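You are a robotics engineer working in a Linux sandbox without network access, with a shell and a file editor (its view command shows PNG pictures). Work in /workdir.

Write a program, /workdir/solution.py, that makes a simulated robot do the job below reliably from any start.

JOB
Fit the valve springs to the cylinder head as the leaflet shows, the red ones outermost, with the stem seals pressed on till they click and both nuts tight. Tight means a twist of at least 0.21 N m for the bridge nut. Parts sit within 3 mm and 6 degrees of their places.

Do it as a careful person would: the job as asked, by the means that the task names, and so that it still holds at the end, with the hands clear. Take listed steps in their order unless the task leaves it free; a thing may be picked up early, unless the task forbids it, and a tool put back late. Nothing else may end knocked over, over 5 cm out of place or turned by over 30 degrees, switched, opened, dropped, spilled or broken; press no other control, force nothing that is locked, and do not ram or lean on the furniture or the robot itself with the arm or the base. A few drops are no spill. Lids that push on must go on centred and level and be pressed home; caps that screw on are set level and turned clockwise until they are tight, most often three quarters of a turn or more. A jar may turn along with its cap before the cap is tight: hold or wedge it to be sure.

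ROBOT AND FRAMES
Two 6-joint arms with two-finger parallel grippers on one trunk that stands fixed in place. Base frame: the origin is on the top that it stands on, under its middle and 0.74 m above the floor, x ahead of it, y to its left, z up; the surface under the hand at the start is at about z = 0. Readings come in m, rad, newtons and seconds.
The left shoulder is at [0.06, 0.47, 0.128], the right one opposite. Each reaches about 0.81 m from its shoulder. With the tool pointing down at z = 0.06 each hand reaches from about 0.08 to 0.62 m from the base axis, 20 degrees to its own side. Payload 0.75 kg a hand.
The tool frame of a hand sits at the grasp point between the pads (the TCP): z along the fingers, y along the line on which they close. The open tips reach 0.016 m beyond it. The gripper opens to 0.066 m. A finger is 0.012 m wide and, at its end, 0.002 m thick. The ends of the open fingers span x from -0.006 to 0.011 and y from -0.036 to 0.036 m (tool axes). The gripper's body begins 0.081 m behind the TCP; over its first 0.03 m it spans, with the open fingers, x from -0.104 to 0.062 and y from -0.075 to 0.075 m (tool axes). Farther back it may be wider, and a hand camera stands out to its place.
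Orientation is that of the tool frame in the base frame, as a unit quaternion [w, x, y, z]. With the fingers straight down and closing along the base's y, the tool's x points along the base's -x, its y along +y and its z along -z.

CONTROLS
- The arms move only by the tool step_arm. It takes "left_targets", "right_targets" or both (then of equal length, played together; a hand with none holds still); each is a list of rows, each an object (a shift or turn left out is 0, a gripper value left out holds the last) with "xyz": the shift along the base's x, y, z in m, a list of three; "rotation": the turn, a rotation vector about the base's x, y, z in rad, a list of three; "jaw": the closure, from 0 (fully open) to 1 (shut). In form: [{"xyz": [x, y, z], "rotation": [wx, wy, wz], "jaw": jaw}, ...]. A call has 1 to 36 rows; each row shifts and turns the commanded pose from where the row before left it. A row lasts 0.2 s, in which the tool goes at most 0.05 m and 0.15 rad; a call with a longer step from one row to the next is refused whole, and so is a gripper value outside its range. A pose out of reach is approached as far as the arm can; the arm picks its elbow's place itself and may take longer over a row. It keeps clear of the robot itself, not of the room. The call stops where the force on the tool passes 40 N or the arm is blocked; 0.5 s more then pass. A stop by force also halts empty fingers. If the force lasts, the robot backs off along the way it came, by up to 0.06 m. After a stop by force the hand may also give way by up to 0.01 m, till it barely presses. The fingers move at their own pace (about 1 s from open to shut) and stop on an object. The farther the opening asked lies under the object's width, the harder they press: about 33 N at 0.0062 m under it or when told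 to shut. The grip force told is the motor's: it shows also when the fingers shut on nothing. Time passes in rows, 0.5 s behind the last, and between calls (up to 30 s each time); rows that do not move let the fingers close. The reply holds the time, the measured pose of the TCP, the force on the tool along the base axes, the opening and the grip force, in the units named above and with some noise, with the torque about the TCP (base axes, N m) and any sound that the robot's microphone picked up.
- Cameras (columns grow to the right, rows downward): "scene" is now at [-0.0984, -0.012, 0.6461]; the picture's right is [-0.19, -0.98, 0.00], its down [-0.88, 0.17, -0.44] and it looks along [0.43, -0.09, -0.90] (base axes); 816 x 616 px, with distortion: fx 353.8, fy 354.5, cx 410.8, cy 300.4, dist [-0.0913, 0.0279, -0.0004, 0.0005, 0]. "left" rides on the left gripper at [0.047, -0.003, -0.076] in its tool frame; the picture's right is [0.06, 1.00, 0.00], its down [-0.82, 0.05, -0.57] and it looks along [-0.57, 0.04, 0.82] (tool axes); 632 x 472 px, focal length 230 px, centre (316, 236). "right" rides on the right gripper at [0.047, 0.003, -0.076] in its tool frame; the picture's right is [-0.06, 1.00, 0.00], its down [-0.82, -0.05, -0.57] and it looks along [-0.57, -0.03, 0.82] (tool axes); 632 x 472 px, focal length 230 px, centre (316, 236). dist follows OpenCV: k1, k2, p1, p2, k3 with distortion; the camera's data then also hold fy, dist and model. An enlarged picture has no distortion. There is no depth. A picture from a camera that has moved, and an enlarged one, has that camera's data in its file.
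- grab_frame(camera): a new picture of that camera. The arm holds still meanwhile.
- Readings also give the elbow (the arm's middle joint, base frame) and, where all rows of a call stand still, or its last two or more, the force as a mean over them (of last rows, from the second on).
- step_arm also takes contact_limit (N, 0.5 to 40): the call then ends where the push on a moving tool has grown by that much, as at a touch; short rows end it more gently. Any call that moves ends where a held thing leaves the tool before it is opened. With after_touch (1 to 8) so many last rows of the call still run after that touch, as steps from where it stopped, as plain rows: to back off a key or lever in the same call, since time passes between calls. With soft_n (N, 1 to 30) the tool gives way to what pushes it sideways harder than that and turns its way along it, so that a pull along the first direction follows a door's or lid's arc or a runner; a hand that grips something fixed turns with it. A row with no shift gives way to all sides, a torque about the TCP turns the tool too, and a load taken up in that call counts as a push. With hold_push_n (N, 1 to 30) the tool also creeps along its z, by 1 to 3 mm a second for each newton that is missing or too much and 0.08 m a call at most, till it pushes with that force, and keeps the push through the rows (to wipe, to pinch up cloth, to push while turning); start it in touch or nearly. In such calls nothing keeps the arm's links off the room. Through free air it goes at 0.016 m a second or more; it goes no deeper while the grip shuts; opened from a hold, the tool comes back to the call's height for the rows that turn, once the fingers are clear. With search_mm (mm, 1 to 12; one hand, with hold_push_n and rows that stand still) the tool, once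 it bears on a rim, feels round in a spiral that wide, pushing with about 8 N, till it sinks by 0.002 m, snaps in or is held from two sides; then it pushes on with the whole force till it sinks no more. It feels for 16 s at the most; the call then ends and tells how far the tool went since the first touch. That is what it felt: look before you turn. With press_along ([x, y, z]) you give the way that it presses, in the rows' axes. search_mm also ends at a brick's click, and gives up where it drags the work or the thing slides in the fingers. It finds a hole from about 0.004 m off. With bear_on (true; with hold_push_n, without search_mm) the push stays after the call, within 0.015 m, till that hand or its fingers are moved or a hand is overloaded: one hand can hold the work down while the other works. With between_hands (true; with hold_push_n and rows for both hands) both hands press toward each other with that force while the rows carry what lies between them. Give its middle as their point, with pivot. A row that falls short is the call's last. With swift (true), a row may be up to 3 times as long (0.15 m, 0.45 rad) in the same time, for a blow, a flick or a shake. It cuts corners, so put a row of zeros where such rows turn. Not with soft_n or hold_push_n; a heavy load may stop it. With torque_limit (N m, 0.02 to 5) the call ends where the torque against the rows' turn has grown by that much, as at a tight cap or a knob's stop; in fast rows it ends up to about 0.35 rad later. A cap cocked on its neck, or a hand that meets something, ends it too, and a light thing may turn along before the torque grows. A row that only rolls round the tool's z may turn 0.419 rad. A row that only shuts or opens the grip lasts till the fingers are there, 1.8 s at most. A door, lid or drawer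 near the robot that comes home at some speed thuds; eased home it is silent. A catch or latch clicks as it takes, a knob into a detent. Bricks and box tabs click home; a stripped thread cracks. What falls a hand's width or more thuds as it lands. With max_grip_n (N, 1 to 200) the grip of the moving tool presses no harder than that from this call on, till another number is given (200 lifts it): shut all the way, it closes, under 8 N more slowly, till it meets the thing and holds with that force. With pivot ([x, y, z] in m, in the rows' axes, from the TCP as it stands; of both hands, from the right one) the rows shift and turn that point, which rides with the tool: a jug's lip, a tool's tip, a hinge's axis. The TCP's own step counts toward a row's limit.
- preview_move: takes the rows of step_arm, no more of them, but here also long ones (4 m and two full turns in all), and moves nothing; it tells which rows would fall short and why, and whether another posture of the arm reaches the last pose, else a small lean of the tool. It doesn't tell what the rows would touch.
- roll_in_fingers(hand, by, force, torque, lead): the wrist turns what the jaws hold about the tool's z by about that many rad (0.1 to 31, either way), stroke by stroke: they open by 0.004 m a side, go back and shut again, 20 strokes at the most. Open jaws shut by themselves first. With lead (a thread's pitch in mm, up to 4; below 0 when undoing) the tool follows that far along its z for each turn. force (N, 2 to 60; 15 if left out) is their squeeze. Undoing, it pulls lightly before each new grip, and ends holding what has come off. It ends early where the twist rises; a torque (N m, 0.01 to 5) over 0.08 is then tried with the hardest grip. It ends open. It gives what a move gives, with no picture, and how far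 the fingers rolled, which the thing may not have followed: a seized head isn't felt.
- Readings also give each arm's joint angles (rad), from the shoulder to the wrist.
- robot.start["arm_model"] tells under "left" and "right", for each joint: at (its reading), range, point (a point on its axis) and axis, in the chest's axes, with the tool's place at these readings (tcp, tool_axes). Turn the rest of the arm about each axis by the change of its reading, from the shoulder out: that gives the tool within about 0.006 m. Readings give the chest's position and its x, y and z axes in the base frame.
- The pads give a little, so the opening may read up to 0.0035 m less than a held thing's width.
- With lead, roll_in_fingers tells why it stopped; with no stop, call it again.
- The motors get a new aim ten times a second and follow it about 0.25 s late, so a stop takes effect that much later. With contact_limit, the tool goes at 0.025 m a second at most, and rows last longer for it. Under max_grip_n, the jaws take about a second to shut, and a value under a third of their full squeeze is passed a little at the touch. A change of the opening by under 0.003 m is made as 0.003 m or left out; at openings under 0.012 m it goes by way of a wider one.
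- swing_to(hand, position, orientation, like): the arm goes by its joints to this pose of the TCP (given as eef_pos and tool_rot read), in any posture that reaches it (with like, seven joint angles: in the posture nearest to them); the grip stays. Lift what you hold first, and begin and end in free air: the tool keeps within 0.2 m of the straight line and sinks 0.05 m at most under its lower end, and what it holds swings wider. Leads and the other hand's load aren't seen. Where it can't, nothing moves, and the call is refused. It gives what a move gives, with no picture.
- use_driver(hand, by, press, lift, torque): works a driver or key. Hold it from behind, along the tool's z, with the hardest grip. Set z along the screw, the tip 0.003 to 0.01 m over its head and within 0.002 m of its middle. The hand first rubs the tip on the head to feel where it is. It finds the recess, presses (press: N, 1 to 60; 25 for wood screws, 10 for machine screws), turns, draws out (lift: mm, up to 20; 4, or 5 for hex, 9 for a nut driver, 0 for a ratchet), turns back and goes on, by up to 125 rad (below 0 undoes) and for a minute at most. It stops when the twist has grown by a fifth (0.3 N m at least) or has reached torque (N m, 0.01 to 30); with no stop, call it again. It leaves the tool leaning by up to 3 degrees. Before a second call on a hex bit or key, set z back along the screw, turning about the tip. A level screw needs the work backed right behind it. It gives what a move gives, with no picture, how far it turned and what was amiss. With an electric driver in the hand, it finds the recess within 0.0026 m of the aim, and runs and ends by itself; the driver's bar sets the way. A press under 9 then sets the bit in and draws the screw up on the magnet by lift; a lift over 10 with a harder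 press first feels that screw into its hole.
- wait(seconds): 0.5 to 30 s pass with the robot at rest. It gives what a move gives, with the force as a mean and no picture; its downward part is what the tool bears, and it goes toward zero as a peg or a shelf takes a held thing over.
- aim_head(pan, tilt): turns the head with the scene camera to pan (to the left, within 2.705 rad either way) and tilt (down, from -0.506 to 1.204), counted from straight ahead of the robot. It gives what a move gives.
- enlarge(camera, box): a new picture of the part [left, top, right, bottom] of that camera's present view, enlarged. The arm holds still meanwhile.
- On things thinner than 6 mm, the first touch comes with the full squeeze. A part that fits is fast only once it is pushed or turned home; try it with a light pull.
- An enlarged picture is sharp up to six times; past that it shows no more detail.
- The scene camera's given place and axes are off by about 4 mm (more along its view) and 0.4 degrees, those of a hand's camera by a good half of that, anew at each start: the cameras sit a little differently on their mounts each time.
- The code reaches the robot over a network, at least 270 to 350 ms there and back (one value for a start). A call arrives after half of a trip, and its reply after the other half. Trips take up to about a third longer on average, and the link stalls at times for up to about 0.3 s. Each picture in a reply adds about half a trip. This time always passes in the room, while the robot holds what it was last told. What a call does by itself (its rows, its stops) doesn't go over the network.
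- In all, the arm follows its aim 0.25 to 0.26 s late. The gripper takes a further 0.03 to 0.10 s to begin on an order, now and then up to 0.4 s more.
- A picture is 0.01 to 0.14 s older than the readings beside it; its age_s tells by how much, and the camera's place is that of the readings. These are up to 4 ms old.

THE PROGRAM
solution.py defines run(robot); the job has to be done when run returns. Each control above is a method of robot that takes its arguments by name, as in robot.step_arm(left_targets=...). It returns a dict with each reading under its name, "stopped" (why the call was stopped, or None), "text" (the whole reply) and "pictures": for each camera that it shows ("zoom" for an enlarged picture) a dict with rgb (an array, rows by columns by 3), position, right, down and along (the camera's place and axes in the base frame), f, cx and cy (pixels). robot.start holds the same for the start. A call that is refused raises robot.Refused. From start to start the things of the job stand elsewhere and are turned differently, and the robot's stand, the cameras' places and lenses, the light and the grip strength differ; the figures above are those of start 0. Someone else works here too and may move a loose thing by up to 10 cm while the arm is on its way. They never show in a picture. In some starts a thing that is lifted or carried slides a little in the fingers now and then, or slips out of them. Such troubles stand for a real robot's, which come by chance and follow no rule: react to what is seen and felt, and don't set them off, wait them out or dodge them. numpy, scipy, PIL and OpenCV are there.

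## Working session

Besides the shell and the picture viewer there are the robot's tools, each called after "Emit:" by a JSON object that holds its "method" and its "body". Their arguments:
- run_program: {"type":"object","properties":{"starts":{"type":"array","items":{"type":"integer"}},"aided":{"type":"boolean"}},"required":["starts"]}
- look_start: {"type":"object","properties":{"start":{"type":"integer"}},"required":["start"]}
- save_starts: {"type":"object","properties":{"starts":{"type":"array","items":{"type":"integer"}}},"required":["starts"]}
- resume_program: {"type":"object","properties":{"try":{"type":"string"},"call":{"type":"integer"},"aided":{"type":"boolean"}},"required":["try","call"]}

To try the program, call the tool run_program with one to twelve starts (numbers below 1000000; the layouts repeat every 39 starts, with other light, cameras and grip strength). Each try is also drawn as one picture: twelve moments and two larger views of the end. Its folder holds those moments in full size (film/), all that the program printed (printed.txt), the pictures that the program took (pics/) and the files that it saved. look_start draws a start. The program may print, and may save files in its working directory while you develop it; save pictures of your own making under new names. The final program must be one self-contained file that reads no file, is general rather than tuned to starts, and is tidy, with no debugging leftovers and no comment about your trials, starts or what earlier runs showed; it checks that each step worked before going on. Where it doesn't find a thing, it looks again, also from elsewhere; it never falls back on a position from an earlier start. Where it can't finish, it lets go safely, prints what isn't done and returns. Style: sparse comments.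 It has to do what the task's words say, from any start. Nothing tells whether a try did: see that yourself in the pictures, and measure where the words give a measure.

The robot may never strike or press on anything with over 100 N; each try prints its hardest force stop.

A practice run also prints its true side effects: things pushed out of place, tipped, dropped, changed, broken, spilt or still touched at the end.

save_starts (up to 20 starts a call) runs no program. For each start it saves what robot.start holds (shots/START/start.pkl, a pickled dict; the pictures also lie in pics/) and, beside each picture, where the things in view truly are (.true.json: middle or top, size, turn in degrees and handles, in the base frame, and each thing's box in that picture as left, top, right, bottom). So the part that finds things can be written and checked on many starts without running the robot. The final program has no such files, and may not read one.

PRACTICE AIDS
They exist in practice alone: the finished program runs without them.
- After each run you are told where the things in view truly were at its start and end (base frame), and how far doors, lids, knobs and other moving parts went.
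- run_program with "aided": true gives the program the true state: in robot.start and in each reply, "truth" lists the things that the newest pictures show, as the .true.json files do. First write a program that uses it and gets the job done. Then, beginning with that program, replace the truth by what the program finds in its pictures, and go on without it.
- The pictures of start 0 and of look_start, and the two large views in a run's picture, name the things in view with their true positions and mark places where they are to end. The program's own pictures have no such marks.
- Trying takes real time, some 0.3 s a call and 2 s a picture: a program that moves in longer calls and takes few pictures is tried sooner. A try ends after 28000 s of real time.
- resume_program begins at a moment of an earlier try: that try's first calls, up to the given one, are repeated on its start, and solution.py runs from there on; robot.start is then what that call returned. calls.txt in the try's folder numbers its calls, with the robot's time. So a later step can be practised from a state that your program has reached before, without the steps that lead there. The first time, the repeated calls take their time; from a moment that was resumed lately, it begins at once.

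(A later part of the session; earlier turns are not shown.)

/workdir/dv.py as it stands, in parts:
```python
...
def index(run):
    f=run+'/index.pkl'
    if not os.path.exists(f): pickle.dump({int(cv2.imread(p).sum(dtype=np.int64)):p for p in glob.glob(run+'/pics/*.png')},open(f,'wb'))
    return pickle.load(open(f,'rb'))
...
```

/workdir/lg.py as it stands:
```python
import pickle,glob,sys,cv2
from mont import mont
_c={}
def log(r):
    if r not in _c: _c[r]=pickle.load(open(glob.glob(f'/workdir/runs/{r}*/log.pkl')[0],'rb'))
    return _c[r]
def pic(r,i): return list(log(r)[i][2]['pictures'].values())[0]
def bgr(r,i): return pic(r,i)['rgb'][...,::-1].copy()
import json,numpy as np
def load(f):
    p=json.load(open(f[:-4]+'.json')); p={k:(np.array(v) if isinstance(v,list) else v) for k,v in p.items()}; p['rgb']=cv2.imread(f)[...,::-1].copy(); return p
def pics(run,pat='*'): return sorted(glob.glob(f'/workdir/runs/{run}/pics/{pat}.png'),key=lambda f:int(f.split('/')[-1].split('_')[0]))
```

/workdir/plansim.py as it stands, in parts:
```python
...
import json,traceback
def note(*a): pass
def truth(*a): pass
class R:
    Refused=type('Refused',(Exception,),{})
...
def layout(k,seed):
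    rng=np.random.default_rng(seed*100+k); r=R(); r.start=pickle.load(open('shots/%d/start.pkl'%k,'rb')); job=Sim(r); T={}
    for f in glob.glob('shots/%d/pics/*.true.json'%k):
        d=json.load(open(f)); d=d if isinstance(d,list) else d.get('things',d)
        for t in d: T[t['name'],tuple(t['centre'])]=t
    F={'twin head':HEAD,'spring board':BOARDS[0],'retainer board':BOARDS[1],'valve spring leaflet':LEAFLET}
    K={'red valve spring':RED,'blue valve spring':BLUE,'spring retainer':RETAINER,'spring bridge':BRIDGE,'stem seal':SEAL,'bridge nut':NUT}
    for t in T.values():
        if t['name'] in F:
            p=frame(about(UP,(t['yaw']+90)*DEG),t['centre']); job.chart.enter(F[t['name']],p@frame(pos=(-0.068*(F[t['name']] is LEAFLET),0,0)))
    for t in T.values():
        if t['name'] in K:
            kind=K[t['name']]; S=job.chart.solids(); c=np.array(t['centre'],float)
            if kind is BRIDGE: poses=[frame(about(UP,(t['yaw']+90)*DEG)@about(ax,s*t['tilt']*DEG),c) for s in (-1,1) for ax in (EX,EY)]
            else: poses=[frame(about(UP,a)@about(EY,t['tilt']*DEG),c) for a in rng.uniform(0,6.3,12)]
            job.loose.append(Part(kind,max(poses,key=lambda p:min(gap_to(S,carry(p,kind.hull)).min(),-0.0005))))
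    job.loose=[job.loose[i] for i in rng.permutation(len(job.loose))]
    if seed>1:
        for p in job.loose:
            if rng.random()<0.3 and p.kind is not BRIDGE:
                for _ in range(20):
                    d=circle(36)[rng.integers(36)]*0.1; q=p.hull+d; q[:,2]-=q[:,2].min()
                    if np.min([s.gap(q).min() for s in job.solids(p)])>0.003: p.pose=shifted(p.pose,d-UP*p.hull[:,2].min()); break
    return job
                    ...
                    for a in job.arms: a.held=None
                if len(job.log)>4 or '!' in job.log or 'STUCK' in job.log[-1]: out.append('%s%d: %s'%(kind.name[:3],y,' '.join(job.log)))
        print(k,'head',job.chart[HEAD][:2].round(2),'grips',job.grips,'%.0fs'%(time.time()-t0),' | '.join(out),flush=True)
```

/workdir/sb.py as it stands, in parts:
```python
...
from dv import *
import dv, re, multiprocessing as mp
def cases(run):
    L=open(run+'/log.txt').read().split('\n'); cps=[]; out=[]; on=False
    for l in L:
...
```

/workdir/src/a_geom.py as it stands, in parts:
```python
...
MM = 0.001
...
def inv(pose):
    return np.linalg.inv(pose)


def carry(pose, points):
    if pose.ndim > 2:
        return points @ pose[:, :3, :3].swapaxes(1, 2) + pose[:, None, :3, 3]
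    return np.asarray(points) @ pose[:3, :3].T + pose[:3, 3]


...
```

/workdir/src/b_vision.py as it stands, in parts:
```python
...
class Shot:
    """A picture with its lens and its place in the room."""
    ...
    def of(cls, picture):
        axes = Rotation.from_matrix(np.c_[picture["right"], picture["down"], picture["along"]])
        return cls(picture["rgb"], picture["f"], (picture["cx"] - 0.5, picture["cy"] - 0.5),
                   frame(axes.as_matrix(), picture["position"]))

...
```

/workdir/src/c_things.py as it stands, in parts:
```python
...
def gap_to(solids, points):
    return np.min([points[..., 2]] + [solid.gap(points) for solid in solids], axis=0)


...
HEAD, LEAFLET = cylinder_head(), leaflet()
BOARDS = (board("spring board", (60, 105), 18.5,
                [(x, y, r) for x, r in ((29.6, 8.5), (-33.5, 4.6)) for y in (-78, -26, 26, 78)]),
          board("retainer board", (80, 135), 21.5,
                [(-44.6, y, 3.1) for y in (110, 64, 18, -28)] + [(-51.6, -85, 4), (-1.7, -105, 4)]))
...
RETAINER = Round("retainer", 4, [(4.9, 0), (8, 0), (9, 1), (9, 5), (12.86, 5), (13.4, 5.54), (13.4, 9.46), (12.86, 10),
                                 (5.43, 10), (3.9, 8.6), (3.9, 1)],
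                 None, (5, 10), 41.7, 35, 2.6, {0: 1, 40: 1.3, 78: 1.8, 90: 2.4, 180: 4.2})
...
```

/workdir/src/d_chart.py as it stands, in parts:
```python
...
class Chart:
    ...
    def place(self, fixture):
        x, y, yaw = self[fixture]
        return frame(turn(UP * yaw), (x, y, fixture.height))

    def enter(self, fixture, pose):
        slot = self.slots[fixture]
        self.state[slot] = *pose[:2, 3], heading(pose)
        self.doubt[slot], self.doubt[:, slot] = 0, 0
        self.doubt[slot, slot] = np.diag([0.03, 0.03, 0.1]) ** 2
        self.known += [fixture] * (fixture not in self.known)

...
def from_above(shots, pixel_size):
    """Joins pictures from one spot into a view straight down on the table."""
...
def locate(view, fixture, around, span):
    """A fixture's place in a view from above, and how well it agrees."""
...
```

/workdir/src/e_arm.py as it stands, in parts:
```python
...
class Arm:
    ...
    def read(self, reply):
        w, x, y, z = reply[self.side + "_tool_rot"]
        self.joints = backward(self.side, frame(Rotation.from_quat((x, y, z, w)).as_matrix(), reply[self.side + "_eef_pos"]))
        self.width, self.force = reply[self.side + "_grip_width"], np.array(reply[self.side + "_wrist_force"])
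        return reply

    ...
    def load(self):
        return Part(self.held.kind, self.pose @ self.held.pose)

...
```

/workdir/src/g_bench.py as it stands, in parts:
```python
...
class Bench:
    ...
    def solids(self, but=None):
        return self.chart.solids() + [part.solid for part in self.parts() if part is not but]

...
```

```bash
cat /tmp/bash_jobs.1000/d16afdec367f/stdout
```

```text
  fitting cost 0.0 left lean 0
  fitting cost 0.0 left lean 0
  fitting cost 0.0 left lean 0
  fitting cost 0.0 left lean 0
  fitting cost 0.0 left lean 0
  fitting cost 0.0 left lean 0
  fitting cost 0.0 left lean 0
  fitting cost 0.0 left lean 0
  fitting cost 0.0 left lean 0
  fitting cost 0.0 left lean 0
  fitting cost 0.0 left lean 0
  fitting cost 0.0 left lean 0
  fitting cost 0.0 left lean 0
  fitting cost 0.0 left lean 0
  fitting cost 0.0 left lean 0
  fitting cost 0.0 left lean 0
  fitting cost 0.0 left lean 0
  fitting cost 0.0 left lean 0
  fitting cost 0.0 left lean 0
  fitting cost 0.0 left lean 0
  fitting cost 0.0 left lean 0
  fitting cost 0.0 left lean 0
  fitting cost 0.0 left lean 0
  fitting cost 0.0 left lean 0
  fitting cost 0.0 left lean 0
  fitting cost 0.0 left lean 0
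  fitting cost 0.0 left lean 0
  fitting cost 0.0 left lean 0
  fitting cost 0.0 left lean 0
  fitting cost 0.0 left lean 0
  fitting cost 0.0 left lean 0
  fitting cost 0.0 left lean 0
  fitting cost 0.0 left lean 0
  fitting cost 0.0 left lean 0
  fitting cost 0.0 left lean 0
  fitting cost 0.0 left lean 0
  fitting cost 0.0 left lean 0
  fitting cost 0.0 left lean 0
  fitting cost 0.0 left lean 0
  fitting cost 0.0 left lean 0
  fitting cost 0.0 left lean 7
  fitting cost 0.0 left lean 7
  fitting cost 0.0 left lean 7
  fitting cost 0.0 left lean 7
  fitting cost 0.0 left lean 7
  fitting cost 0.0 left lean 7
  fitting cost 0.0 left lean 7
  fitting cost 0.0 left lean 7
  fitting cost 0.0 left lean 7
  fitting cost 0.0 left lean 7
  fitting cost 0.0 left lean 7
  fitting cost 0.0 left lean 7
  fitting cost 0.0 left lean 7
  fitting cost 0.0 left lean 7
  fitting cost 0.0 left lean 7
  fitting cost 0.0 left lean 7
  fitting cost 0.0 left lean 7
  fitting cost 0.0 left lean 7
  fitting cost 0.0 left lean 7
  fitting cost 0.0 left lean 7
  fitting cost 0.0 left lean 7
  fitting cost 0.0 left lean 7
  fitting cost 0.0 left lean 7
  fitting cost 0.0 left lean 8
  fitting cost 0.0 right lean 0
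  fitting cost 0.0 right lean 0
  fitting cost 0.0 right lean 0
  fitting cost 0.0 right lean 0
  fitting cost 0.0 right lean 0
  fitting cost 0.0 right lean 0
  fitting cost 0.0 right lean 0
  fitting cost 0.0 right lean 0
  fitting cost 0.0 right lean 0
  fitting cost 0.0 right lean 0
  fitting cost 0.0 right lean 0
  fitting cost 0.0 right lean 0
  fitting cost 0.0 right lean 0
  fitting cost 0.0 right lean 0
  fitting cost 0.0 right lean 0
  fitting cost 0.0 right lean 0
  fitting cost 0.0 right lean 0
  fitting cost 0.0 right lean 0
  fitting cost 0.0 right lean 0
  fitting cost 0.0 right lean 0
  fitting cost 0.0 right lean 0
  fitting cost 0.0 right lean 0
  fitting cost 0.0 right lean 0
  fitting cost 0.0 right lean 0
  fitting cost 0.0 right lean 0
  fitting cost 0.0 right lean 0
  fitting cost 0.0 right lean 0
  fitting cost 0.0 right lean 0
  fitting cost 0.0 right lean 0
  fitting cost 0.0 right lean 0
  fitting cost 0.0 right lean 0
  fitting cost 0.0 right lean 0
  fitting cost 0.0 right lean 0
  fitting cost 0.0 right lean 0
  fitting cost 0.0 right lean 0
  fitting cost 0.0 right lean 0
  fitting cost 0.0 right lean 0
  fitting cost 0.0 right lean 0
  fitting cost 0.0 right lean 0
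  fitting cost 0.0 right lean 0
  fitting cost 0.0 right lean 0
  fitting cost 0.0 right lean 0
  fitting cost 0.0 right lean 0
  fitting cost 0.0 right lean 0
  fitting cost 0.0 right lean 0
  fitting cost 0.0 right lean 0
  fitting cost 0.0 right lean 0
  fitting cost 0.0 right lean 0
  fitting cost 0.0 right lean 0
  fitting cost 0.0 right lean 0
  fitting cost 0.0 right lean 0
  fitting cost 0.0 right lean 0
  fitting cost 0.0 right lean 0
  fitting cost 0.0 right lean 0
  fitting cost 0.0 right lean 0
  fitting cost 0.0 right lean 0
  fitting cost 0.0 right lean 0
  fitting cost 0.0 right lean 0
  fitting cost 0.0 right lean 0
  fitting cost 0.0 right lean 0
  fitting cost 0.0 right lean 0
  fitting cost 0.0 right lean 0
  fitting cost 0.0 right lean 0
  fitting cost 0.0 right lean 0
  fitting cost 0.0 right lean 0
  fitting cost 0.0 right lean 0
  fitting cost 0.0 right lean 0
  fitting cost 0.0 right lean 0
  fitting cost 0.0 right lean 0
  fitting cost 0.0 right lean 1
  fitting cost 0.0 right lean 5
  fitting cost 0.0 right lean 7
  fitting cost 0.0 right lean 7
  fitting cost 0.0 right lean 7
  fitting cost 0.0 right lean 7
  fitting cost 0.0 right lean 7
  fitting cost 0.0 right lean 7
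  fitting cost 0.0 right lean 7
  fitting cost 0.0 right lean 7
  fitting cost 0.0 right lean 7
  fitting cost 0.0 right lean 7
  fitting cost 0.0 right lean 7
  fitting cost 0.0 right lean 7
  fitting cost 0.0 right lean 7
  fitting cost 0.0 right lean 7
  fitting cost 0.0 right lean 8
  fitting cost 0.0 right lean 8
  fitting cost 0.0 right lean 8
  fitting cost 0.1 left lean 15
  fitting cost 0.1 left lean 15
  fitting cost 0.1 left lean 15
  fitting cost 0.1 left lean 15
  fitting cost 0.1 left lean 15
  fitting cost 0.1 left lean 15
  fitting cost 0.1 left lean 15
  fitting cost 0.1 left lean 15
  fitting cost 0.1 left lean 22
  fitting cost 0.1 left lean 22
  fitting cost 0.1 left lean 22
  fitting cost 0.1 left lean 22
  fitting cost 0.1 left lean 22
  fitting cost 0.1 left lean 22
  fitting cost 0.1 left lean 22
  fitting cost 0.1 left lean 22
  fitting cost 0.1 left lean 22
  fitting cost 0.1 left lean 22
  fitting cost 0.1 left lean 22
  fitting cost 0.1 left lean 22
  fitting cost 0.1 left lean 22
  fitting cost 0.1 left lean 22
  fitting cost 0.1 left lean 22
  fitting cost 0.1 left lean 7
  fitting cost 0.1 right lean 10
  fitting cost 0.1 right lean 15
  fitting cost 0.1 right lean 15
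  fitting cost 0.1 right lean 15
  fitting cost 0.1 right lean 15
  fitting cost 0.1 right lean 15
  fitting cost 0.1 right lean 15
  fitting cost 0.1 right lean 15
  fitting cost 0.1 right lean 15
  fitting cost 0.1 right lean 15
  fitting cost 0.1 right lean 15
  fitting cost 0.1 right lean 15
  fitting cost 0.1 right lean 15
  fitting cost 0.1 right lean 15
  fitting cost 0.1 right lean 15
  fitting cost 0.1 right lean 15
  fitting cost 0.1 right lean 15
  fitting cost 0.1 right lean 15
  fitting cost 0.1 right lean 15
  fitting cost 0.1 right lean 22
  fitting cost 0.1 right lean 22
  fitting cost 0.1 right lean 22
  fitting cost 0.1 right lean 22
  fitting cost 0.1 right lean 22
  fitting cost 0.1 right lean 22
  fitting cost 0.1 right lean 22
  fitting cost 0.1 right lean 22
  fitting cost 0.1 right lean 22
  fitting cost 0.1 right lean 22
  fitting cost 0.1 right lean 22
  fitting cost 0.1 right lean 22
  fitting cost 0.1 right lean 22
  fitting cost 0.1 right lean 22
  fitting cost 0.1 right lean 8
  fitting cost 0.1 right lean 8
  fitting cost 0.2 left lean 15
  fitting cost 0.2 left lean 15
  fitting cost 0.2 left lean 15
  fitting cost 0.2 left lean 15
  fitting cost 0.2 left lean 15
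  fitting cost 0.2 left lean 15
  fitting cost 0.2 left lean 15
  fitting cost 0.2 left lean 15
  fitting cost 0.2 left lean 15
  fitting cost 0.2 left lean 15
  fitting cost 0.2 left lean 15
  fitting cost 0.2 left lean 15
  fitting cost 0.2 left lean 15
  fitting cost 0.2 left lean 15
  fitting cost 0.2 left lean 15
  fitting cost 0.2 left lean 15
  fitting cost 0.2 left lean 15
  fitting cost 0.2 left lean 7
  fitting cost 0.2 left lean 7
  fitting cost 0.2 right lean 15
  fitting cost 0.2 right lean 15
  fitting cost 0.2 right lean 15
  fitting cost 0.2 right lean 15
  fitting cost 0.2 right lean 15
  fitting cost 0.2 right lean 15
  fitting cost 0.2 right lean 15
  fitting cost 0.2 right lean 15
  fitting cost 0.2 right lean 23
  fitting cost 0.3 left lean 22
  fitting cost 0.3 left lean 22
  fitting cost 0.3 left lean 22
  fitting cost 0.3 left lean 30
  fitting cost 0.3 left lean 30
  fitting cost 0.3 left lean 30
  fitting cost 0.3 left lean 30
  fitting cost 0.3 left lean 30
  fitting cost 0.3 left lean 30
  fitting cost 0.3 left lean 30
  fitting cost 0.3 left lean 30
  fitting cost 0.3 left lean 30
  fitting cost 0.3 left lean 30
  fitting cost 0.3 left lean 30
  fitting cost 0.3 left lean 30
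  fitting cost 0.3 left lean 30
  fitting cost 0.3 left lean 30
  fitting cost 0.3 right lean 23
  fitting cost 0.3 right lean 30
  fitting cost 0.3 right lean 30
  fitting cost 0.4 left lean 15
  fitting cost 0.4 left lean 30
  fitting cost 0.4 left lean 30
  fitting cost 0.4 left lean 30
  fitting cost 0.4 left lean 30
  fitting cost 0.4 left lean 30
  fitting cost 0.4 left lean 30
  fitting cost 0.4 right lean 15
  fitting cost 0.4 right lean 30
  fitting cost 0.4 right lean 37
  fitting cost 0.5 right lean 15
  fitting cost 0.5 right lean 15
  fitting cost 0.5 right lean 15
  fitting cost 0.5 right lean 30
  fitting cost 0.5 right lean 37
  fitting cost 0.5 right lean 37
  fitting cost 0.6 left lean 30
  fitting cost 0.6 left lean 30
  fitting cost 0.6 left lean 30
  fitting cost 0.6 left lean 30
  fitting cost 0.6 left lean 30
  fitting cost 0.6 left lean 30
  fitting cost 0.6 left lean 30
  fitting cost 0.6 left lean 30
  fitting cost 0.6 left lean 45
  fitting cost 0.6 left lean 45
  fitting cost 0.6 right lean 37
  fitting cost 0.6 right lean 45
  fitting cost 0.7 left lean 30
  fitting cost 0.7 left lean 30
  fitting cost 0.7 left lean 30
  fitting cost 0.7 left lean 30
  fitting cost 0.7 left lean 30
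  fitting cost 0.7 left lean 30
  fitting cost 0.7 left lean 30
  fitting cost 0.7 left lean 30
  fitting cost 0.7 left lean 30
  fitting cost 0.7 left lean 30
  fitting cost 0.7 left lean 30
  fitting cost 0.7 left lean 30
  fitting cost 0.7 left lean 30
  fitting cost 0.7 left lean 30
  fitting cost 0.7 left lean 30
  fitting cost 0.7 left lean 30
  fitting cost 0.7 left lean 30
  fitting cost 0.7 left lean 30
  fitting cost 0.7 left lean 30
  fitting cost 0.7 left lean 30
  fitting cost 0.7 left lean 30
  fitting cost 0.7 left lean 30
  fitting cost 0.7 left lean 30
  fitting cost 0.7 left lean 30
  fitting cost 0.7 left lean 30
  fitting cost 0.7 left lean 30
  fitting cost 0.7 left lean 30
  fitting cost 0.7 left lean 30
  fitting cost 0.7 left lean 30
  fitting cost 0.7 left lean 30
  fitting cost 0.7 left lean 30
  fitting cost 0.7 left lean 30
  fitting cost 0.7 left lean 30
  fitting cost 0.7 left lean 30
  fitting cost 0.7 left lean 30
  fitting cost 0.7 left lean 45
  fitting cost 0.7 left lean 45
  fitting cost 0.7 left lean 45
  fitting cost 0.7 left lean 45
  fitting cost 0.7 left lean 45
  fitting cost 0.7 left lean 45
  fitting cost 0.7 left lean 45
  fitting cost 0.7 left lean 45
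  fitting cost 0.7 left lean 45
  fitting cost 0.7 left lean 45
  fitting cost 0.7 left lean 45
  fitting cost 0.7 right lean 30
  fitting cost 0.7 right lean 30
  fitting cost 0.7 right lean 30
  fitting cost 0.7 right lean 30
  fitting cost 0.7 right lean 30
  fitting cost 0.7 right lean 30
  fitting cost 0.7 right lean 30
  fitting cost 0.7 right lean 30
  fitting cost 0.7 right lean 30
  fitting cost 0.7 right lean 30
  fitting cost 0.7 right lean 30
  fitting cost 0.7 right lean 30
  fitting cost 0.7 right lean 30
  fitting cost 0.7 right lean 30
  fitting cost 0.7 right lean 30
  fitting cost 0.7 right lean 30
  fitting cost 0.7 right lean 30
  fitting cost 0.7 right lean 30
  fitting cost 0.7 right lean 30
  fitting cost 0.7 right lean 30
  fitting cost 0.7 right lean 30
  fitting cost 0.7 right lean 30
  fitting cost 0.7 right lean 30
  fitting cost 0.7 right lean 30
  fitting cost 0.7 right lean 30
  fitting cost 0.7 right lean 30
  fitting cost 0.7 right lean 30
  fitting cost 0.7 right lean 30
  fitting cost 0.7 right lean 30
  fitting cost 0.7 right lean 30
  fitting cost 0.7 right lean 30
  fitting cost 0.7 right lean 30
  fitting cost 0.7 right lean 30
  fitting cost 0.7 right lean 30
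  fitting cost 0.7 right lean 30
  fitting cost 0.7 right lean 30
  fitting cost 0.7 right lean 30
  fitting cost 0.7 right lean 30
  fitting cost 0.7 right lean 30
  fitting cost 0.7 right lean 30
  fitting cost 0.7 right lean 30
  fitting cost 0.7 right lean 30
  fitting cost 0.7 right lean 30
  fitting cost 0.7 right lean 30
  fitting cost 0.7 right lean 30
  fitting cost 0.7 right lean 30
  fitting cost 0.7 right lean 30
  fitting cost 0.7 right lean 45
  fitting cost 0.7 right lean 45
  fitting cost 0.7 right lean 45
  fitting cost 0.7 right lean 45
  fitting cost 0.8 left lean 45
  fitting cost 0.8 left lean 45
  fitting cost 0.8 left lean 45
  fitting cost 0.8 left lean 45
  fitting cost 0.8 left lean 45
  fitting cost 0.8 left lean 45
  fitting cost 0.8 left lean 45
  fitting cost 0.8 left lean 45
  fitting cost 0.8 left lean 45
  fitting cost 0.8 left lean 52
  fitting cost 0.8 left lean 53
  fitting cost 0.8 left lean 53
  fitting cost 0.8 left lean 53
  fitting cost 0.8 right lean 30
  fitting cost 0.8 right lean 53
  fitting cost 0.8 right lean 53
  fitting cost 0.8 right lean 53
  fitting cost 0.9 left lean 45
  fitting cost 0.9 left lean 52
  fitting cost 0.9 left lean 52
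  fitting cost 0.9 left lean 52
  fitting cost 0.9 left lean 53
  fitting cost 0.9 left lean 53
  fitting cost 0.9 left lean 53
  fitting cost 0.9 left lean 53
  fitting cost 0.9 right lean 53
  fitting cost 0.9 right lean 53
  fitting cost 0.9 right lean 53
  fitting cost 0.9 right lean 53
  fitting cost 0.9 right lean 53
  fitting cost 0.9 right lean 53
  fitting cost 0.9 right lean 53
  fitting cost 1.0 left lean 52
  fitting cost 1.0 left lean 53
  fitting cost 1.0 left lean 53
  fitting cost 1.0 left lean 53
  fitting cost 1.0 left lean 53
  fitting cost 1.0 left lean 55
  fitting cost 1.1 left lean 53
  fitting cost 1.1 left lean 53
  fitting cost 1.1 left lean 53
  fitting cost 1.2 right lean 38
  fitting cost 1.6 left lean 52
  fitting cost 1.6 left lean 53
  fitting cost 1.8 right lean 53
  fitting cost 1.8 right lean 53
  fitting cost 1.8 right lean 53
  fitting cost 1.8 right lean 53
  fitting cost 1.9 left lean 53
  fitting cost 2.0 left lean 53
  fitting cost 2.0 left lean 53
  fitting cost 2.1 left lean 52
  fitting cost 2.1 right lean 53
  fitting cost 2.2 right lean 53
  fitting cost 2.7 left lean 52
  fitting cost 2.7 left lean 52
  fitting cost 2.7 left lean 52
  fitting cost 2.7 left lean 53
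  fitting cost 2.7 left lean 53
  fitting cost 2.7 left lean 53
  fitting cost 2.7 left lean 53
  fitting cost inf left lean 0
  fitting cost inf left lean 0
  fitting cost inf left lean 0
  fitting cost inf left lean 0
  fitting cost inf left lean 0
  fitting cost inf left lean 0
  fitting cost inf left lean 0
  fitting cost inf left lean 0
  fitting cost inf left lean 0
  fitting cost inf left lean 0
  fitting cost inf left lean 0
  fitting cost inf left lean 0
  fitting cost inf left lean 0
  fitting cost inf left lean 0
  fitting cost inf left lean 0
  fitting cost inf left lean 0
  fitting cost inf left lean 0
  fitting cost inf left lean 0
  fitting cost inf left lean 0
  fitting cost inf left lean 0
  fitting cost inf left lean 0
  fitting cost inf left lean 0
  fitting cost inf left lean 0
< truncated lines 469-8897 >
...ce seal -75 attempt 1
##### advance seal -75 attempt 1
##### advance seal -75 attempt 1
##### advance seal -75 attempt 1
##### advance seal -75 attempt 1
##### advance seal -75 attempt 1
##### advance seal -75 attempt 1
##### advance seal -75 attempt 1
##### advance seal -75 attempt 1
##### advance seal -75 attempt 1
##### advance seal -75 attempt 1
##### advance seal -75 attempt 1
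##### advance seal -75 attempt 1
##### advance seal -75 attempt 1
##### advance seal -75 attempt 1
##### advance seal -75 attempt 1
##### advance seal -75 attempt 1
##### advance seal -75 attempt 1
##### advance seal -75 attempt 1
##### advance seal -75 attempt 1
##### advance seal -75 attempt 1
##### advance seal 25 attempt 0
##### advance seal 25 attempt 0
##### advance seal 25 attempt 0
##### advance seal 25 attempt 0
##### advance seal 25 attempt 0
##### advance seal 25 attempt 0
##### advance seal 25 attempt 0
##### advance seal 25 attempt 0
##### advance seal 25 attempt 0
##### advance seal 25 attempt 0
##### advance seal 25 attempt 0
##### advance seal 25 attempt 0
##### advance seal 25 attempt 0
##### advance seal 25 attempt 0
##### advance seal 25 attempt 0
##### advance seal 25 attempt 0
##### advance seal 25 attempt 0
##### advance seal 25 attempt 0
##### advance seal 25 attempt 0
##### advance seal 25 attempt 0
##### advance seal 25 attempt 0
##### advance seal 25 attempt 0
##### advance seal 25 attempt 0
##### advance seal 25 attempt 0
##### advance seal 25 attempt 0
##### advance seal 25 attempt 0
##### advance seal 25 attempt 0
##### advance seal 25 attempt 0
##### advance seal 25 attempt 0
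##### advance seal 25 attempt 0
##### advance seal 25 attempt 0
##### advance seal 25 attempt 0
##### advance seal 25 attempt 0
##### advance seal 25 attempt 0
##### advance seal 25 attempt 0
##### advance seal 25 attempt 0
##### advance seal 25 attempt 0
##### advance seal 25 attempt 0
##### advance seal 25 attempt 0
##### advance seal 25 attempt 1
##### advance seal 25 attempt 1
##### advance seal 25 attempt 1
##### advance seal 25 attempt 1
##### advance seal 25 attempt 1
##### advance seal 25 attempt 1
##### advance seal 25 attempt 1
##### advance seal 25 attempt 1
##### advance seal 25 attempt 1
##### advance seal 25 attempt 1
##### advance seal 25 attempt 1
##### advance seal 25 attempt 1
##### advance seal 25 attempt 1
##### advance seal 25 attempt 1
##### advance seal 25 attempt 1
##### advance seal 25 attempt 1
##### advance seal 25 attempt 1
##### advance seal 25 attempt 1
##### advance seal 25 attempt 1
##### advance seal 25 attempt 1
##### advance seal 25 attempt 1
##### advance seal 25 attempt 1
##### advance seal 25 attempt 1
##### advance seal 25 attempt 2
##### advance seal 25 attempt 2
##### advance seal 25 attempt 2
##### advance seal 25 attempt 2
##### advance seal 25 attempt 2
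##### advance seal 25 attempt 2
##### advance seal 25 attempt 2
##### advance seal 25 attempt 2
##### advance seal 25 attempt 2
##### advance seal 25 attempt 2
##### advance seal 25 attempt 2
##### advance seal 25 attempt 2
##### advance seal 25 attempt 2
##### advance seal 25 attempt 2
##### advance seal 25 attempt 2
##### advance seal 25 attempt 2
##### advance seal 25 attempt 2
##### advance seal 25 attempt 2
##### advance seal 25 attempt 2
##### advance seal 25 attempt 2
##### advance seal 25 attempt 3
##### advance seal 25 attempt 3
##### advance seal 25 attempt 3
##### advance seal 25 attempt 3
##### advance seal 25 attempt 3
##### advance seal 25 attempt 3
##### advance seal 25 attempt 3
##### advance seal 25 attempt 3
##### advance seal 25 attempt 3
##### advance seal 25 attempt 3
##### advance seal 25 attempt 3
##### advance seal 25 attempt 3
##### advance seal 25 attempt 3
##### advance seal 25 attempt 3
##### advance seal 25 attempt 3
##### advance seal 25 attempt 3
##### advance seal 25 attempt 3
##### advance seal 25 attempt 3
##### advance seal 25 attempt 3
##### advance seal 25 attempt 3
##### advance seal 25 attempt 4
##### advance seal 25 attempt 4
##### advance seal 25 attempt 4
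##### advance seal 25 attempt 4
##### advance seal 25 attempt 4
##### advance seal 25 attempt 4
##### advance seal 25 attempt 4
##### advance seal 25 attempt 4
##### advance seal 25 attempt 4
##### advance seal 25 attempt 4
##### advance seal 25 attempt 4
##### advance seal 25 attempt 4
##### advance seal 25 attempt 4
##### advance seal 25 attempt 4
##### advance seal 25 attempt 4
##### advance seal 25 attempt 4
##### advance seal 25 attempt 4
##### advance seal 25 attempt 4
##### advance seal 25 attempt 4
##### advance seal 25 attempt 4
##### advance seal 25 attempt 5
##### advance seal 25 attempt 5
##### advance seal 25 attempt 5
##### advance seal 25 attempt 5
##### advance seal 25 attempt 5
##### advance seal 25 attempt 5
##### advance seal 25 attempt 5
##### advance seal 25 attempt 5
##### advance seal 25 attempt 5
##### advance seal 25 attempt 5
##### advance seal 25 attempt 5
##### advance seal 25 attempt 5
##### advance seal 25 attempt 5
##### advance seal 25 attempt 5
##### advance seal 25 attempt 5
##### advance seal 25 attempt 5
##### advance seal 25 attempt 5
##### advance seal 25 attempt 5
##### advance seal 25 attempt 5
##### advance seal 25 attempt 5
##### advance seal 25 attempt 6
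##### advance seal 25 attempt 6
##### advance seal 25 attempt 6
##### advance seal 25 attempt 6
##### advance seal 25 attempt 6
##### advance seal 25 attempt 6
##### advance seal 25 attempt 6
##### advance seal 25 attempt 6
##### advance seal 25 attempt 6
##### advance seal 25 attempt 6
##### advance seal 25 attempt 6
##### advance seal 25 attempt 6
##### advance seal 25 attempt 6
##### advance seal 25 attempt 6
##### advance seal 25 attempt 6
##### advance seal 25 attempt 6
##### advance seal 25 attempt 6
##### advance seal 25 attempt 6
##### advance seal 25 attempt 6
##### advance seal 25 attempt 6
##### advance seal 25 attempt 7
##### advance seal 25 attempt 7
##### advance seal 25 attempt 7
##### advance seal 25 attempt 7
##### advance seal 25 attempt 7
##### advance seal 25 attempt 7
##### advance seal 25 attempt 7
##### advance seal 25 attempt 7
##### advance seal 25 attempt 7
##### advance seal 25 attempt 7
##### advance seal 25 attempt 7
##### advance seal 25 attempt 7
##### advance seal 25 attempt 7
##### advance seal 25 attempt 7
##### advance seal 25 attempt 7
##### advance seal 25 attempt 7
##### advance seal 25 attempt 7
##### advance seal 25 attempt 7
##### advance seal 25 attempt 7
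##### advance seal 25 attempt 7
##### advance seal 25 attempt 8
##### advance seal 25 attempt 8
##### advance seal 25 attempt 8
##### advance seal 25 attempt 8
##### advance seal 25 attempt 8
##### advance seal 25 attempt 8
##### advance seal 25 attempt 8
##### advance seal 25 attempt 8
##### advance seal 25 attempt 8
##### advance seal 25 attempt 8
##### advance seal 25 attempt 8
##### advance seal 25 attempt 8
##### advance seal 25 attempt 8
##### advance seal 25 attempt 8
##### advance seal 25 attempt 8
##### advance seal 25 attempt 8
##### advance seal 25 attempt 8
##### advance seal 25 attempt 8
##### advance seal 25 attempt 8
##### advance seal 25 attempt 8
##### advance seal 25 attempt 9
##### advance seal 25 attempt 9
##### advance seal 25 attempt 9
##### advance seal 25 attempt 9
##### advance seal 25 attempt 9
##### advance seal 25 attempt 9
##### advance seal 25 attempt 9
##### advance seal 25 attempt 9
##### advance seal 25 attempt 9
##### advance seal 25 attempt 9
##### advance seal 25 attempt 9
##### advance seal 25 attempt 9
##### advance seal 25 attempt 9
##### advance seal 25 attempt 9
##### advance seal 25 attempt 9
##### advance seal 25 attempt 9
##### advance seal 25 attempt 9
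##### advance seal 25 attempt 9
##### advance seal 25 attempt 9
##### advance seal 25 attempt 9
##### advance seal 75 attempt 0
##### advance seal 75 attempt 0
##### advance seal 75 attempt 0
##### advance seal 75 attempt 0
##### advance seal 75 attempt 0
##### advance seal 75 attempt 0
##### advance seal 75 attempt 0
##### advance seal 75 attempt 0
##### advance seal 75 attempt 0
##### advance seal 75 attempt 0
##### advance seal 75 attempt 0
##### advance seal 75 attempt 0
##### advance seal 75 attempt 0
##### advance seal 75 attempt 0
##### advance seal 75 attempt 0
##### advance seal 75 attempt 0
##### advance seal 75 attempt 0
##### advance seal 75 attempt 0
##### advance seal 75 attempt 0
##### advance seal 75 attempt 0
##### advance seal 75 attempt 0
##### advance seal 75 attempt 0
##### advance seal 75 attempt 0
##### advance seal 75 attempt 0
##### advance seal 75 attempt 0
##### advance seal 75 attempt 0
##### advance seal 75 attempt 0
##### advance seal 75 attempt 0
##### advance seal 75 attempt 0
##### advance seal 75 attempt 0
##### advance seal 75 attempt 0
##### advance seal 75 attempt 0
##### advance seal 75 attempt 0
##### advance seal 75 attempt 0
##### advance seal 75 attempt 0
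##### advance seal 75 attempt 0
##### advance seal 75 attempt 0
##### advance seal 75 attempt 0
##### advance seal 75 attempt 0
##### advance seal 75 attempt 1
##### advance seal 75 attempt 1
0 head [0.28 0.  ] grips 17 13s 
1 head [ 0.32 -0.05] grips 16 12s 
2 head [ 0.32 -0.05] grips 16 9s 
3 head [0. 0.] grips 82 54s sea-25: l0 (11,0) r0 (7,-12) r0 (7,-12) r0 (7,-12) r0 (7,-12) r0 (7,-12) STUCK it did not work | sea25: r0 (16,0) l0 (41,47) l0 (41,47) l0 (41,47) l0 (41,47) l0 (41,47) STUCK it did not work | blu-25: l0 (12,0) r0 (7,-12) r0 (7,-12)
4 head [0. 0.] grips 82 51s sea-25: l0 (11,0) r0 (41,-47) r0 (41,-47) r0 (41,-47) r0 (41,-47) r0 (41,-47) STUCK it did not work | sea25: r0 (11,0) l0 (41,47) l0 (41,47) l0 (41,47) l0 (41,47) l0 (41,47) STUCK it did not work | blu-25: l67 (12,0) r0 (7,-12) r0 (
5 head [ 0.28 -0.05] grips 16 12s 
6 head [0. 0.] grips 82 52s sea-25: l0 (11,0) r0 (7,-12) r0 (7,-12) r0 (7,-12) r0 (7,-12) r0 (7,-12) STUCK it did not work | sea25: r0 (16,0) l0 (41,47) l0 (41,47) l0 (41,47) l0 (41,47) l0 (41,47) STUCK it did not work | blu-25: l90 (31,-5) r0 (7,-12) r0 (7,-1
7 head [ 0.32 -0.05] grips 15 8s 
8 head [0. 0.] grips 82 46s sea-25: l0 (11,0) r0 (7,-12) r0 (7,-12) r0 (7,-12) r0 (7,-12) r0 (7,-12) STUCK it did not work | sea25: r0 (16,0) l0 (41,47) l0 (41,47) l0 (41,47) l0 (41,47) l0 (41,47) STUCK it did not work | blu-25: l90 (31,-5) r180 (7,-12) r180 (
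9 head [ 0.32 -0.05] grips 16 11s 
10 head [0. 0.] grips 82 67s sea-25: l180 (35,-5) r90 (37,-50) r90 (37,-50) r90 (37,-50) r90 (37,-50) r90 (37,-50) STUCK it did not work | sea25: r90 (31,0) l90 (45,50) l90 (45,50) l90 (45,50) l90 (45,50) l90 (45,50) STUCK it did not work | blu-25: l90 (31,-5)
11 head [0. 0.] grips 81 47s sea-25: l0 (11,0) r0 (41,-47) r0 (41,-47) r0 (41,-47) r0 (41,-47) r0 (41,-47) STUCK it did not work | sea25: r0 (11,0) l0 (41,47) l0 (41,47) l0 (41,47) l0 (41,47) l0 (41,47) STUCK it did not work | blu-25: l0 (12,0) r0 (41,-47) r0 
12 head [ 0.32 -0.05] grips 17 11s 
13 head [ 0.32 -0.05] grips 15 11s 
14 head [0. 0.] grips 81 51s sea-25: l0 (11,0) r0 (7,-12) r0 (7,-12) r0 (7,-12) r0 (7,-12) r0 (7,-12) STUCK it did not work | sea25: r0 (16,0) l0 (41,47) l0 (41,47) l0 (41,47) l0 (41,47) l0 (41,47) STUCK it did not work | blu-25: l0 (12,0) r0 (7,-12) r0 (7,-12
15 head [0. 0.] grips 81 51s sea-25: l0 (11,0) r0 (27,-19) r0 (27,-19) r0 (27,-19) r0 (27,-19) r0 (27,-19) STUCK it did not work | sea25: r0 (11,0) l0 (41,47) l0 (41,47) l0 (41,47) l0 (41,47) l0 (41,47) STUCK it did not work | blu-25: l0 (12,0) r0 (7,-12) r0 (
16 head [0. 0.] grips 81 54s sea-25: l0 (11,0) r0 (27,-19) r0 (27,-19) r0 (27,-19) r0 (27,-19) r0 (27,-19) STUCK it did not work | sea25: r0 (11,0) l0 (41,47) l0 (41,47) l0 (41,47) l0 (41,47) l0 (41,47) STUCK it did not work | blu-25: l0 (12,0) r0 (7,-12) r0 (
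17 head [0. 0.] grips 81 66s sea-25: l90 (31,0) r90 (41,-50) r90 (41,-50) r90 (41,-50) r90 (41,-50) r90 (41,-50) STUCK it did not work | sea25: r90 (31,0) l90 (45,50) l90 (45,50) l90 (45,50) l90 (45,50) l90 (45,50) STUCK it did not work | blu-25: l0 (12,0) r0 
18 head [0.22 0.  ] grips 16 12s 
19 head [ 0.32 -0.05] grips 17 10s 
20 head [ 0.28 -0.05] grips 16 15s 
21 head [0. 0.] grips 80 50s sea-25: l0 (11,0) r0 (7,-12) r0 (7,-12) r0 (7,-12) r0 (7,-12) r0 (7,-12) STUCK it did not work | sea25: r0 (16,0) l0 (41,47) l0 (41,47) l0 (41,47) l0 (41,47) l0 (41,47) STUCK it did not work | blu-25: l0 (12,0) r0 (7,-12) r0 (7,-12
22 head [ 0.32 -0.05] grips 15 13s 
23 head [0. 0.] grips 82 53s sea-25: l0 (11,0) r0 (41,-47) r0 (41,-47) r0 (41,-47) r0 (41,-47) r0 (41,-47) STUCK it did not work | sea25: r0 (11,0) l0 (41,47) l0 (41,47) l0 (41,47) l0 (41,47) l0 (41,47) STUCK it did not work | blu-25: l0 (12,0) r0 (7,-12) r0 (
24 head [0. 0.] grips 82 58s sea-25: l0 (11,0) r0 (7,-12) r0 (7,-12) r0 (7,-12) r0 (7,-12) r0 (7,-12) STUCK it did not work | sea25: r0 (16,0) l0 (41,47) l0 (41,47) l0 (41,47) l0 (41,47) l0 (41,47) STUCK it did not work | blu-25: l0 (12,0) r0 (7,-12) r0 (7,-12
25 head [ 0.32 -0.05] grips 15 10s 
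26 head [ 0.28 -0.05] grips 15 11s 
27 head [0. 0.] grips 82 57s sea-25: l0 (11,0) r0 (7,-12) r0 (7,-12) r0 (7,-12) r0 (7,-12) r0 (7,-12) STUCK it did not work | sea25: r0 (16,0) l0 (7,12) l0 (7,12) l0 (7,12) l0 (7,12) l0 (7,12) STUCK it did not work | blu-25: l90 (31,-5) r0 (7,-12) r0 (7,-12) r
28 head [0. 0.] grips 82 49s sea-25: l0 (11,0) r0 (7,-12) r0 (7,-12) r0 (7,-12) r0 (7,-12) r0 (7,-12) STUCK it did not work | sea25: r0 (16,0) l0 (41,47) l0 (41,47) l0 (41,47) l0 (41,47) l0 (41,47) STUCK it did not work | blu-25: l90 (36,-3) r0 (7,-12) r0 (7,-
29 head [0. 0.] grips 80 55s sea-25: l0 (11,0) r0 (7,-12) r0 (7,-12) r0 (7,-12) r0 (7,-12) r0 (7,-12) STUCK it did not work | sea25: r0 (16,0) l0 (27,19) l0 (27,19) l0 (27,19) l0 (27,19) l0 (27,19) STUCK it did not work | blu-25: l0 (12,0) r0 (7,-12) r0 (7,-12
30 head [0. 0.] grips 81 53s sea-25: l0 (11,0) r0 (7,-12) r0 (7,-12) r0 (7,-12) r0 (7,-12) r0 (7,-12) STUCK it did not work | sea25: r0 (16,0) l0 (41,47) l0 (41,47) l0 (41,47) l0 (41,47) l0 (41,47) STUCK it did not work | blu-25: l0 (12,0) r0 (7,-12) r0 (7,-12
31 head [ 0.32 -0.05] grips 16 14s 
32 head [0. 0.] grips 79 60s sea-25: l0 (11,0) r0 (41,-47) r0 (41,-47) r0 (41,-47) r0 (41,-47) r0 (41,-47) STUCK it did not work | sea25: r0 (11,0) l0 (7,12) l0 (7,12) l0 (7,12) l0 (7,12) l0 (7,12) STUCK it did not work | blu-25: l0 (12,0) r0 (41,-47) r0 (41,-
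33 head [ 0.28 -0.05] grips 16 13s 
34 head [0. 0.] grips 81 58s sea-25: l0 (11,0) r0 (7,-12) r0 (7,-12) r0 (7,-12) r0 (7,-12) r0 (7,-12) STUCK it did not work | sea25: r0 (16,0) l0 (41,47) l0 (41,47) l0 (41,47) l0 (41,47) l0 (41,47) STUCK it did not work | blu-25: l90 (31,-5) r180 (7,-12) r180 
35 head [ 0.32 -0.05] grips 16 10s 
36 head [ 0.28 -0.05] grips 15 8s 
37 head [ 0.32 -0.05] grips 16 11s 
38 head [0. 0.] grips 80 68s sea-25: l90 (31,0) r90 (23,-9) r90 (23,-9) r90 (23,-9) r90 (23,-9) r90 (23,-9) STUCK it did not work | sea25: r90 (31,0) l90 (45,50) l90 (45,50) l90 (45,50) l90 (45,50) l90 (45,50) STUCK it did not work | blu-25: l90 (31,-5) r0 (27
```

```bash
cd /workdir && cat > tmp/t.py <<'E'
from dv import *
import json
H={}
for k in range(39):
    st=pickle.load(open('shots/%d/start.pkl'%k,'rb')); v=from_above([Shot.of(st['pictures']['scene'])],0.8*MM); names=set()
    for f in glob.glob('shots/%d/pics/*.true.json'%k):
        d=json.load(open(f)); d=d if isinstance(d,list) else d.get('things',d)
        for t in d:
            names.add(t['name'])
            if 'head' in t['name']: H[k]=t['centre'][:2]+[t['name']]
    print(k,H.get(k),[n for n in ('spring board','retainer board','valve spring leaflet') if n not in names],end='; ')
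E
./py tmp/t.py | cut -c1-3000
```

```text
0 [0.275, 0.0, 'twin head'] ['spring board', 'retainer board', 'valve spring leaflet']; 1 [0.325, -0.05, 'twin head'] ['spring board', 'retainer board', 'valve spring leaflet']; 2 [0.325, -0.05, 'twin head'] ['spring board', 'retainer board', 'valve spring leaflet']; 3 None ['spring board', 'valve spring leaflet']; 4 None ['spring board', 'valve spring leaflet']; 5 [0.275, -0.05, 'twin head'] ['spring board', 'retainer board', 'valve spring leaflet']; 6 None ['spring board', 'valve spring leaflet']; 7 [0.325, -0.05, 'twin head'] ['spring board', 'retainer board', 'valve spring leaflet']; 8 None ['spring board', 'retainer board']; 9 [0.325, -0.05, 'twin head'] ['spring board', 'retainer board', 'valve spring leaflet']; 10 None ['spring board', 'valve spring leaflet']; 11 None ['spring board', 'valve spring leaflet']; 12 [0.325, -0.05, 'twin head'] ['spring board', 'retainer board', 'valve spring leaflet']; 13 [0.325, -0.05, 'twin head'] ['spring board', 'retainer board', 'valve spring leaflet']; 14 None ['spring board', 'valve spring leaflet']; 15 None ['spring board', 'valve spring leaflet']; 16 None ['retainer board', 'valve spring leaflet']; 17 None ['spring board', 'valve spring leaflet']; 18 [0.225, 0.0, 'twin head'] ['spring board', 'retainer board', 'valve spring leaflet']; 19 [0.325, -0.05, 'twin head'] ['spring board', 'retainer board', 'valve spring leaflet']; 20 [0.275, -0.05, 'twin head'] ['spring board', 'retainer board', 'valve spring leaflet']; 21 None ['spring board', 'valve spring leaflet']; 22 [0.325, -0.05, 'twin head'] ['spring board', 'retainer board', 'valve spring leaflet']; 23 None ['spring board', 'valve spring leaflet']; 24 None ['spring board', 'valve spring leaflet']; 25 [0.325, -0.05, 'twin head'] ['spring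 board', 'retainer board', 'valve spring leaflet']; 26 [0.275, -0.05, 'twin head'] ['spring board', 'retainer board', 'valve spring leaflet']; 27 None ['spring board', 'valve spring leaflet']; 28 None ['spring board', 'retainer board']; 29 None ['spring board', 'valve spring leaflet']; 30 None ['spring board', 'valve spring leaflet']; 31 [0.325, -0.05, 'twin head'] ['spring board', 'retainer board', 'valve spring leaflet']; 32 None ['retainer board', 'valve spring leaflet']; 33 [0.275, -0.05, 'twin head'] ['spring board', 'retainer board', 'valve spring leaflet']; 34 None ['retainer board', 'valve spring leaflet']; 35 [0.325, -0.05, 'twin head'] ['spring board', 'retainer board', 'valve spring leaflet']; 36 [0.275, -0.05, 'twin head'] ['spring board', 'retainer board', 'valve spring leaflet']; 37 [0.325, -0.05, 'twin head'] ['spring board', 'retainer board', 'valve spring leaflet']; 38 None ['retainer board', 'valve spring leaflet']; 
```

```bash
cd /workdir && cat > tmp/t.py <<'E'
from dv import *
H={}
for k in range(39):
    st=pickle.load(open('shots/%d/start.pkl'%k,'rb')); v=from_above([Shot.of(st['pictures']['scene'])],0.8*MM)
    H[k]=[locate(v,f,m,0.16) for f,m in ((HEAD, (0.28, 0)), (BOARDS[0], (0.3, 0.29)), (BOARDS[1], (0.3, -0.32)), (LEAFLET, (0.48, 0)))]
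    print(k,' '.join('%.1f(%.0f,%.0f)'%(m,*p[:2,3]*100) for m,p in H[k]),end=' | ')
pickle.dump(H,open('tmp/fixtures.pkl','wb'))
E
./py tmp/t.py | cut -c1-3000
```

```text
0 0.5(27,-0) 0.3(29,27) 0.4(31,-32) 0.2(45,8) | 1 0.5(33,-5) 0.3(34,24) 0.2(37,-32) 0.4(54,3) | 2 0.5(33,-6) 0.4(35,23) 0.4(37,-37) 0.6(53,-0) | 3 0.6(28,-0) 0.3(29,28) 0.3(32,-32) 0.7(48,2) | 4 0.5(33,5) 0.3(35,33) 0.4(37,-26) 0.4(50,8) | 5 0.6(27,-5) 0.4(29,24) 0.4(31,-37) 0.4(46,0) | 6 0.6(27,-5) 0.3(29,24) 0.4(33,-35) 0.4(46,2) | 7 0.6(32,-5) 0.3(34,23) 0.4(36,-37) 0.3(53,-8) | 8 0.6(22,-6) 0.4(24,23) 0.4(26,-37) 0.5(42,-7) | 9 0.4(33,-6) 0.5(34,24) 0.4(35,-36) 0.5(51,-3) | 10 0.5(22,5) 0.3(23,34) 0.4(25,-28) 0.4(40,14) | 11 0.6(23,5) 0.3(24,34) 0.4(27,-26) 0.4(42,12) | 12 0.5(33,-5) 0.3(33,23) 0.4(37,-36) 0.6(52,-2) | 13 0.4(32,-5) 0.3(34,22) 0.3(37,-36) 0.3(51,-5) | 14 0.5(32,-0) 0.3(33,28) 0.3(36,-31) 0.4(51,5) | 15 0.4(33,-5) 0.3(34,23) 0.3(34,-41) 0.4(53,4) | 16 0.4(32,-5) 0.3(34,23) 0.3(35,-36) 0.4(52,1) | 17 0.5(22,-5) 0.3(24,24) 0.3(26,-36) 0.4(42,-2) | 18 0.4(23,-0) 0.2(27,27) 0.3(27,-33) 0.3(41,9) | 19 0.5(32,-5) 0.3(33,24) 0.4(36,-37) 0.4(51,-11) | 20 0.5(27,-5) 0.3(27,24) 0.3(34,-38) 0.7(46,-4) | 21 0.6(32,-5) 0.3(33,22) 0.3(37,-37) 0.4(50,-5) | 22 0.6(33,-5) 0.3(35,25) 0.4(36,-37) 0.6(52,-2) | 23 0.4(28,5) 0.3(29,35) 0.3(32,-26) 0.4(46,13) | 24 0.6(22,-6) 0.4(24,24) 0.4(26,-35) 0.4(43,-2) | 25 0.5(32,-5) 0.3(34,24) 0.3(37,-36) 0.3(52,4) | 26 0.4(27,-5) 0.2(30,24) 0.3(31,-35) 0.4(46,-1) | 27 0.5(33,0) 0.3(34,30) 0.3(36,-31) 0.4(52,6) | 28 0.6(22,-5) 0.4(24,24) 0.4(25,-37) 0.3(41,-3) | 29 0.5(27,4) 0.3(29,33) 0.3(33,-29) 0.4(45,12) | 30 0.5(27,-5) 0.3(29,24) 0.3(32,-36) 0.6(48,2) | 31 0.4(32,-5) 0.2(34,23) 0.3(36,-37) 0.4(51,0) | 32 0.6(33,5) 0.4(34,34) 0.3(39,-26) 0.6(51,13) | 33 0.6(28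,-5) 0.3(30,24) 0.4(32,-37) 0.4(48,-4) | 34 0.4(32,-5) 0.3(34,24) 0.4(36,-36) 0.4(51,3) | 35 0.6(32,-6) 0.3(34,23) 0.3(34,-37) 0.4(51,-4) | 36 0.6(28,-5) 0.3(30,24) 0.4(33,-36) 0.4(48,-6) | 37 0.5(33,-5) 0.3(34,24) 0.4(37,-36) 0.4(51,7) | 38 0.6(33,-5) 0.4(35,23) 0.4(37,-37) 0.4(52,8) | 
```

```bash
cd /workdir && ./py - <<'E' 2>/dev/null
E
cat > tmp/e.py <<'E'
s=open('plansim.py').read()
s=s.replace("def note(*a): pass\ndef truth(*a): pass\n","import dv\ndv.note=dv.truth=lambda *a: None\n")
a=s.index("    for t in T.values():\n        if t['name'] in F:"); b=s.index("    for t in T.values():\n        if t['name'] in K:")
s=s[:a]+"    for f,(m,p) in zip((HEAD,)+BOARDS+(LEAFLET,),pickle.load(open('tmp/fixtures.pkl','rb'))[k]): job.chart.enter(f,p)\n"+s[b:]
s=s.replace("if len(job.log)>4 or","if len(job.log)>4 or 'noop' in job.log or")
open('plansim.py','w').write(s)
E
./py tmp/e.py; cat > ps.sh <<'E'
#!/bin/bash
(./py plansim.py $1 "range(0,39,2)" > tmp/ps0.txt 2>&1 &  ./py plansim.py $1 "range(1,39,2)" > tmp/ps1.txt 2>&1; wait) ; cat tmp/ps0.txt tmp/ps1.txt | sort -n | grep -E ":|Error" | head -30 | cut -c1-240; cat tmp/ps0.txt tmp/ps1.txt | grep -o "grips [0-9]*" | sort | uniq -c
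E
chmod +x ps.sh; ./ps.sh 0
```

```text
1 head [ 0.33 -0.05] grips 16 22s ret-75: nogrip ! ! nogrip ! ! nogrip ! ! nogrip ! ! STUCK no grip
33 head [ 0.28 -0.05] grips 17 22s sea-25: l180 (18,-11) r180 (7,-12) r90 L45
     13 grips 15
     15 grips 16
      9 grips 17
      2 grips 18
```

```bash
cd /workdir && ./ps.sh 2
```

```text
1 head [ 0.33 -0.05] grips 16 20s ret75: nogrip ! ! r0 L7 | ret-75: nogrip ! ! nogrip ! ! nogrip ! ! nogrip ! ! STUCK no grip
     14 grips 15
     15 grips 16
      7 grips 17
      3 grips 18
```

```bash
cd /workdir && cat > tmp/t.py <<'E'
from plansim import *
job=layout(1,0); print(job.chart[BOARDS[1]])
for p in job.loose:
    if p.kind is RETAINER: print(p,'%.1f'%(gap_to(job.solids(p),p.hull).min()*1e3), carry(inv(job.chart.place(BOARDS[1])),p.middle))
E
./py tmp/t.py; grep -h "overview retainer\|found retainer" runs/022_start1/log.txt | head
```

```text
[ 0.372 -0.323  0.013]
retainer 0.00 [478.0 -315.0 5.0] t0 -0.0 [0.106 0.007 0.005]
retainer 0.00 [290.0 -316.0 19.0] t0 0.0 [-0.082  0.008  0.019]
retainer 0.00 [302.0 -472.0 19.0] t0 4.1 [-0.072 -0.148  0.019]
retainer 0.00 [368.0 -219.0 8.0] t28 -14.2 [-0.003  0.104  0.008]
  16     9 overview retainer board 0.53 [ 0.37 -0.36] 0.3
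  41    66   found retainer 0.40 [297.0 -471.5 19.3] t0
  41    66   found retainer 0.40 [363.1 -218.7 8.7] t28
  41    66   found retainer 0.40 [285.6 -315.8 18.9] t1
  41    66   found retainer 0.38 [473.3 -315.3 5.3] t2
```

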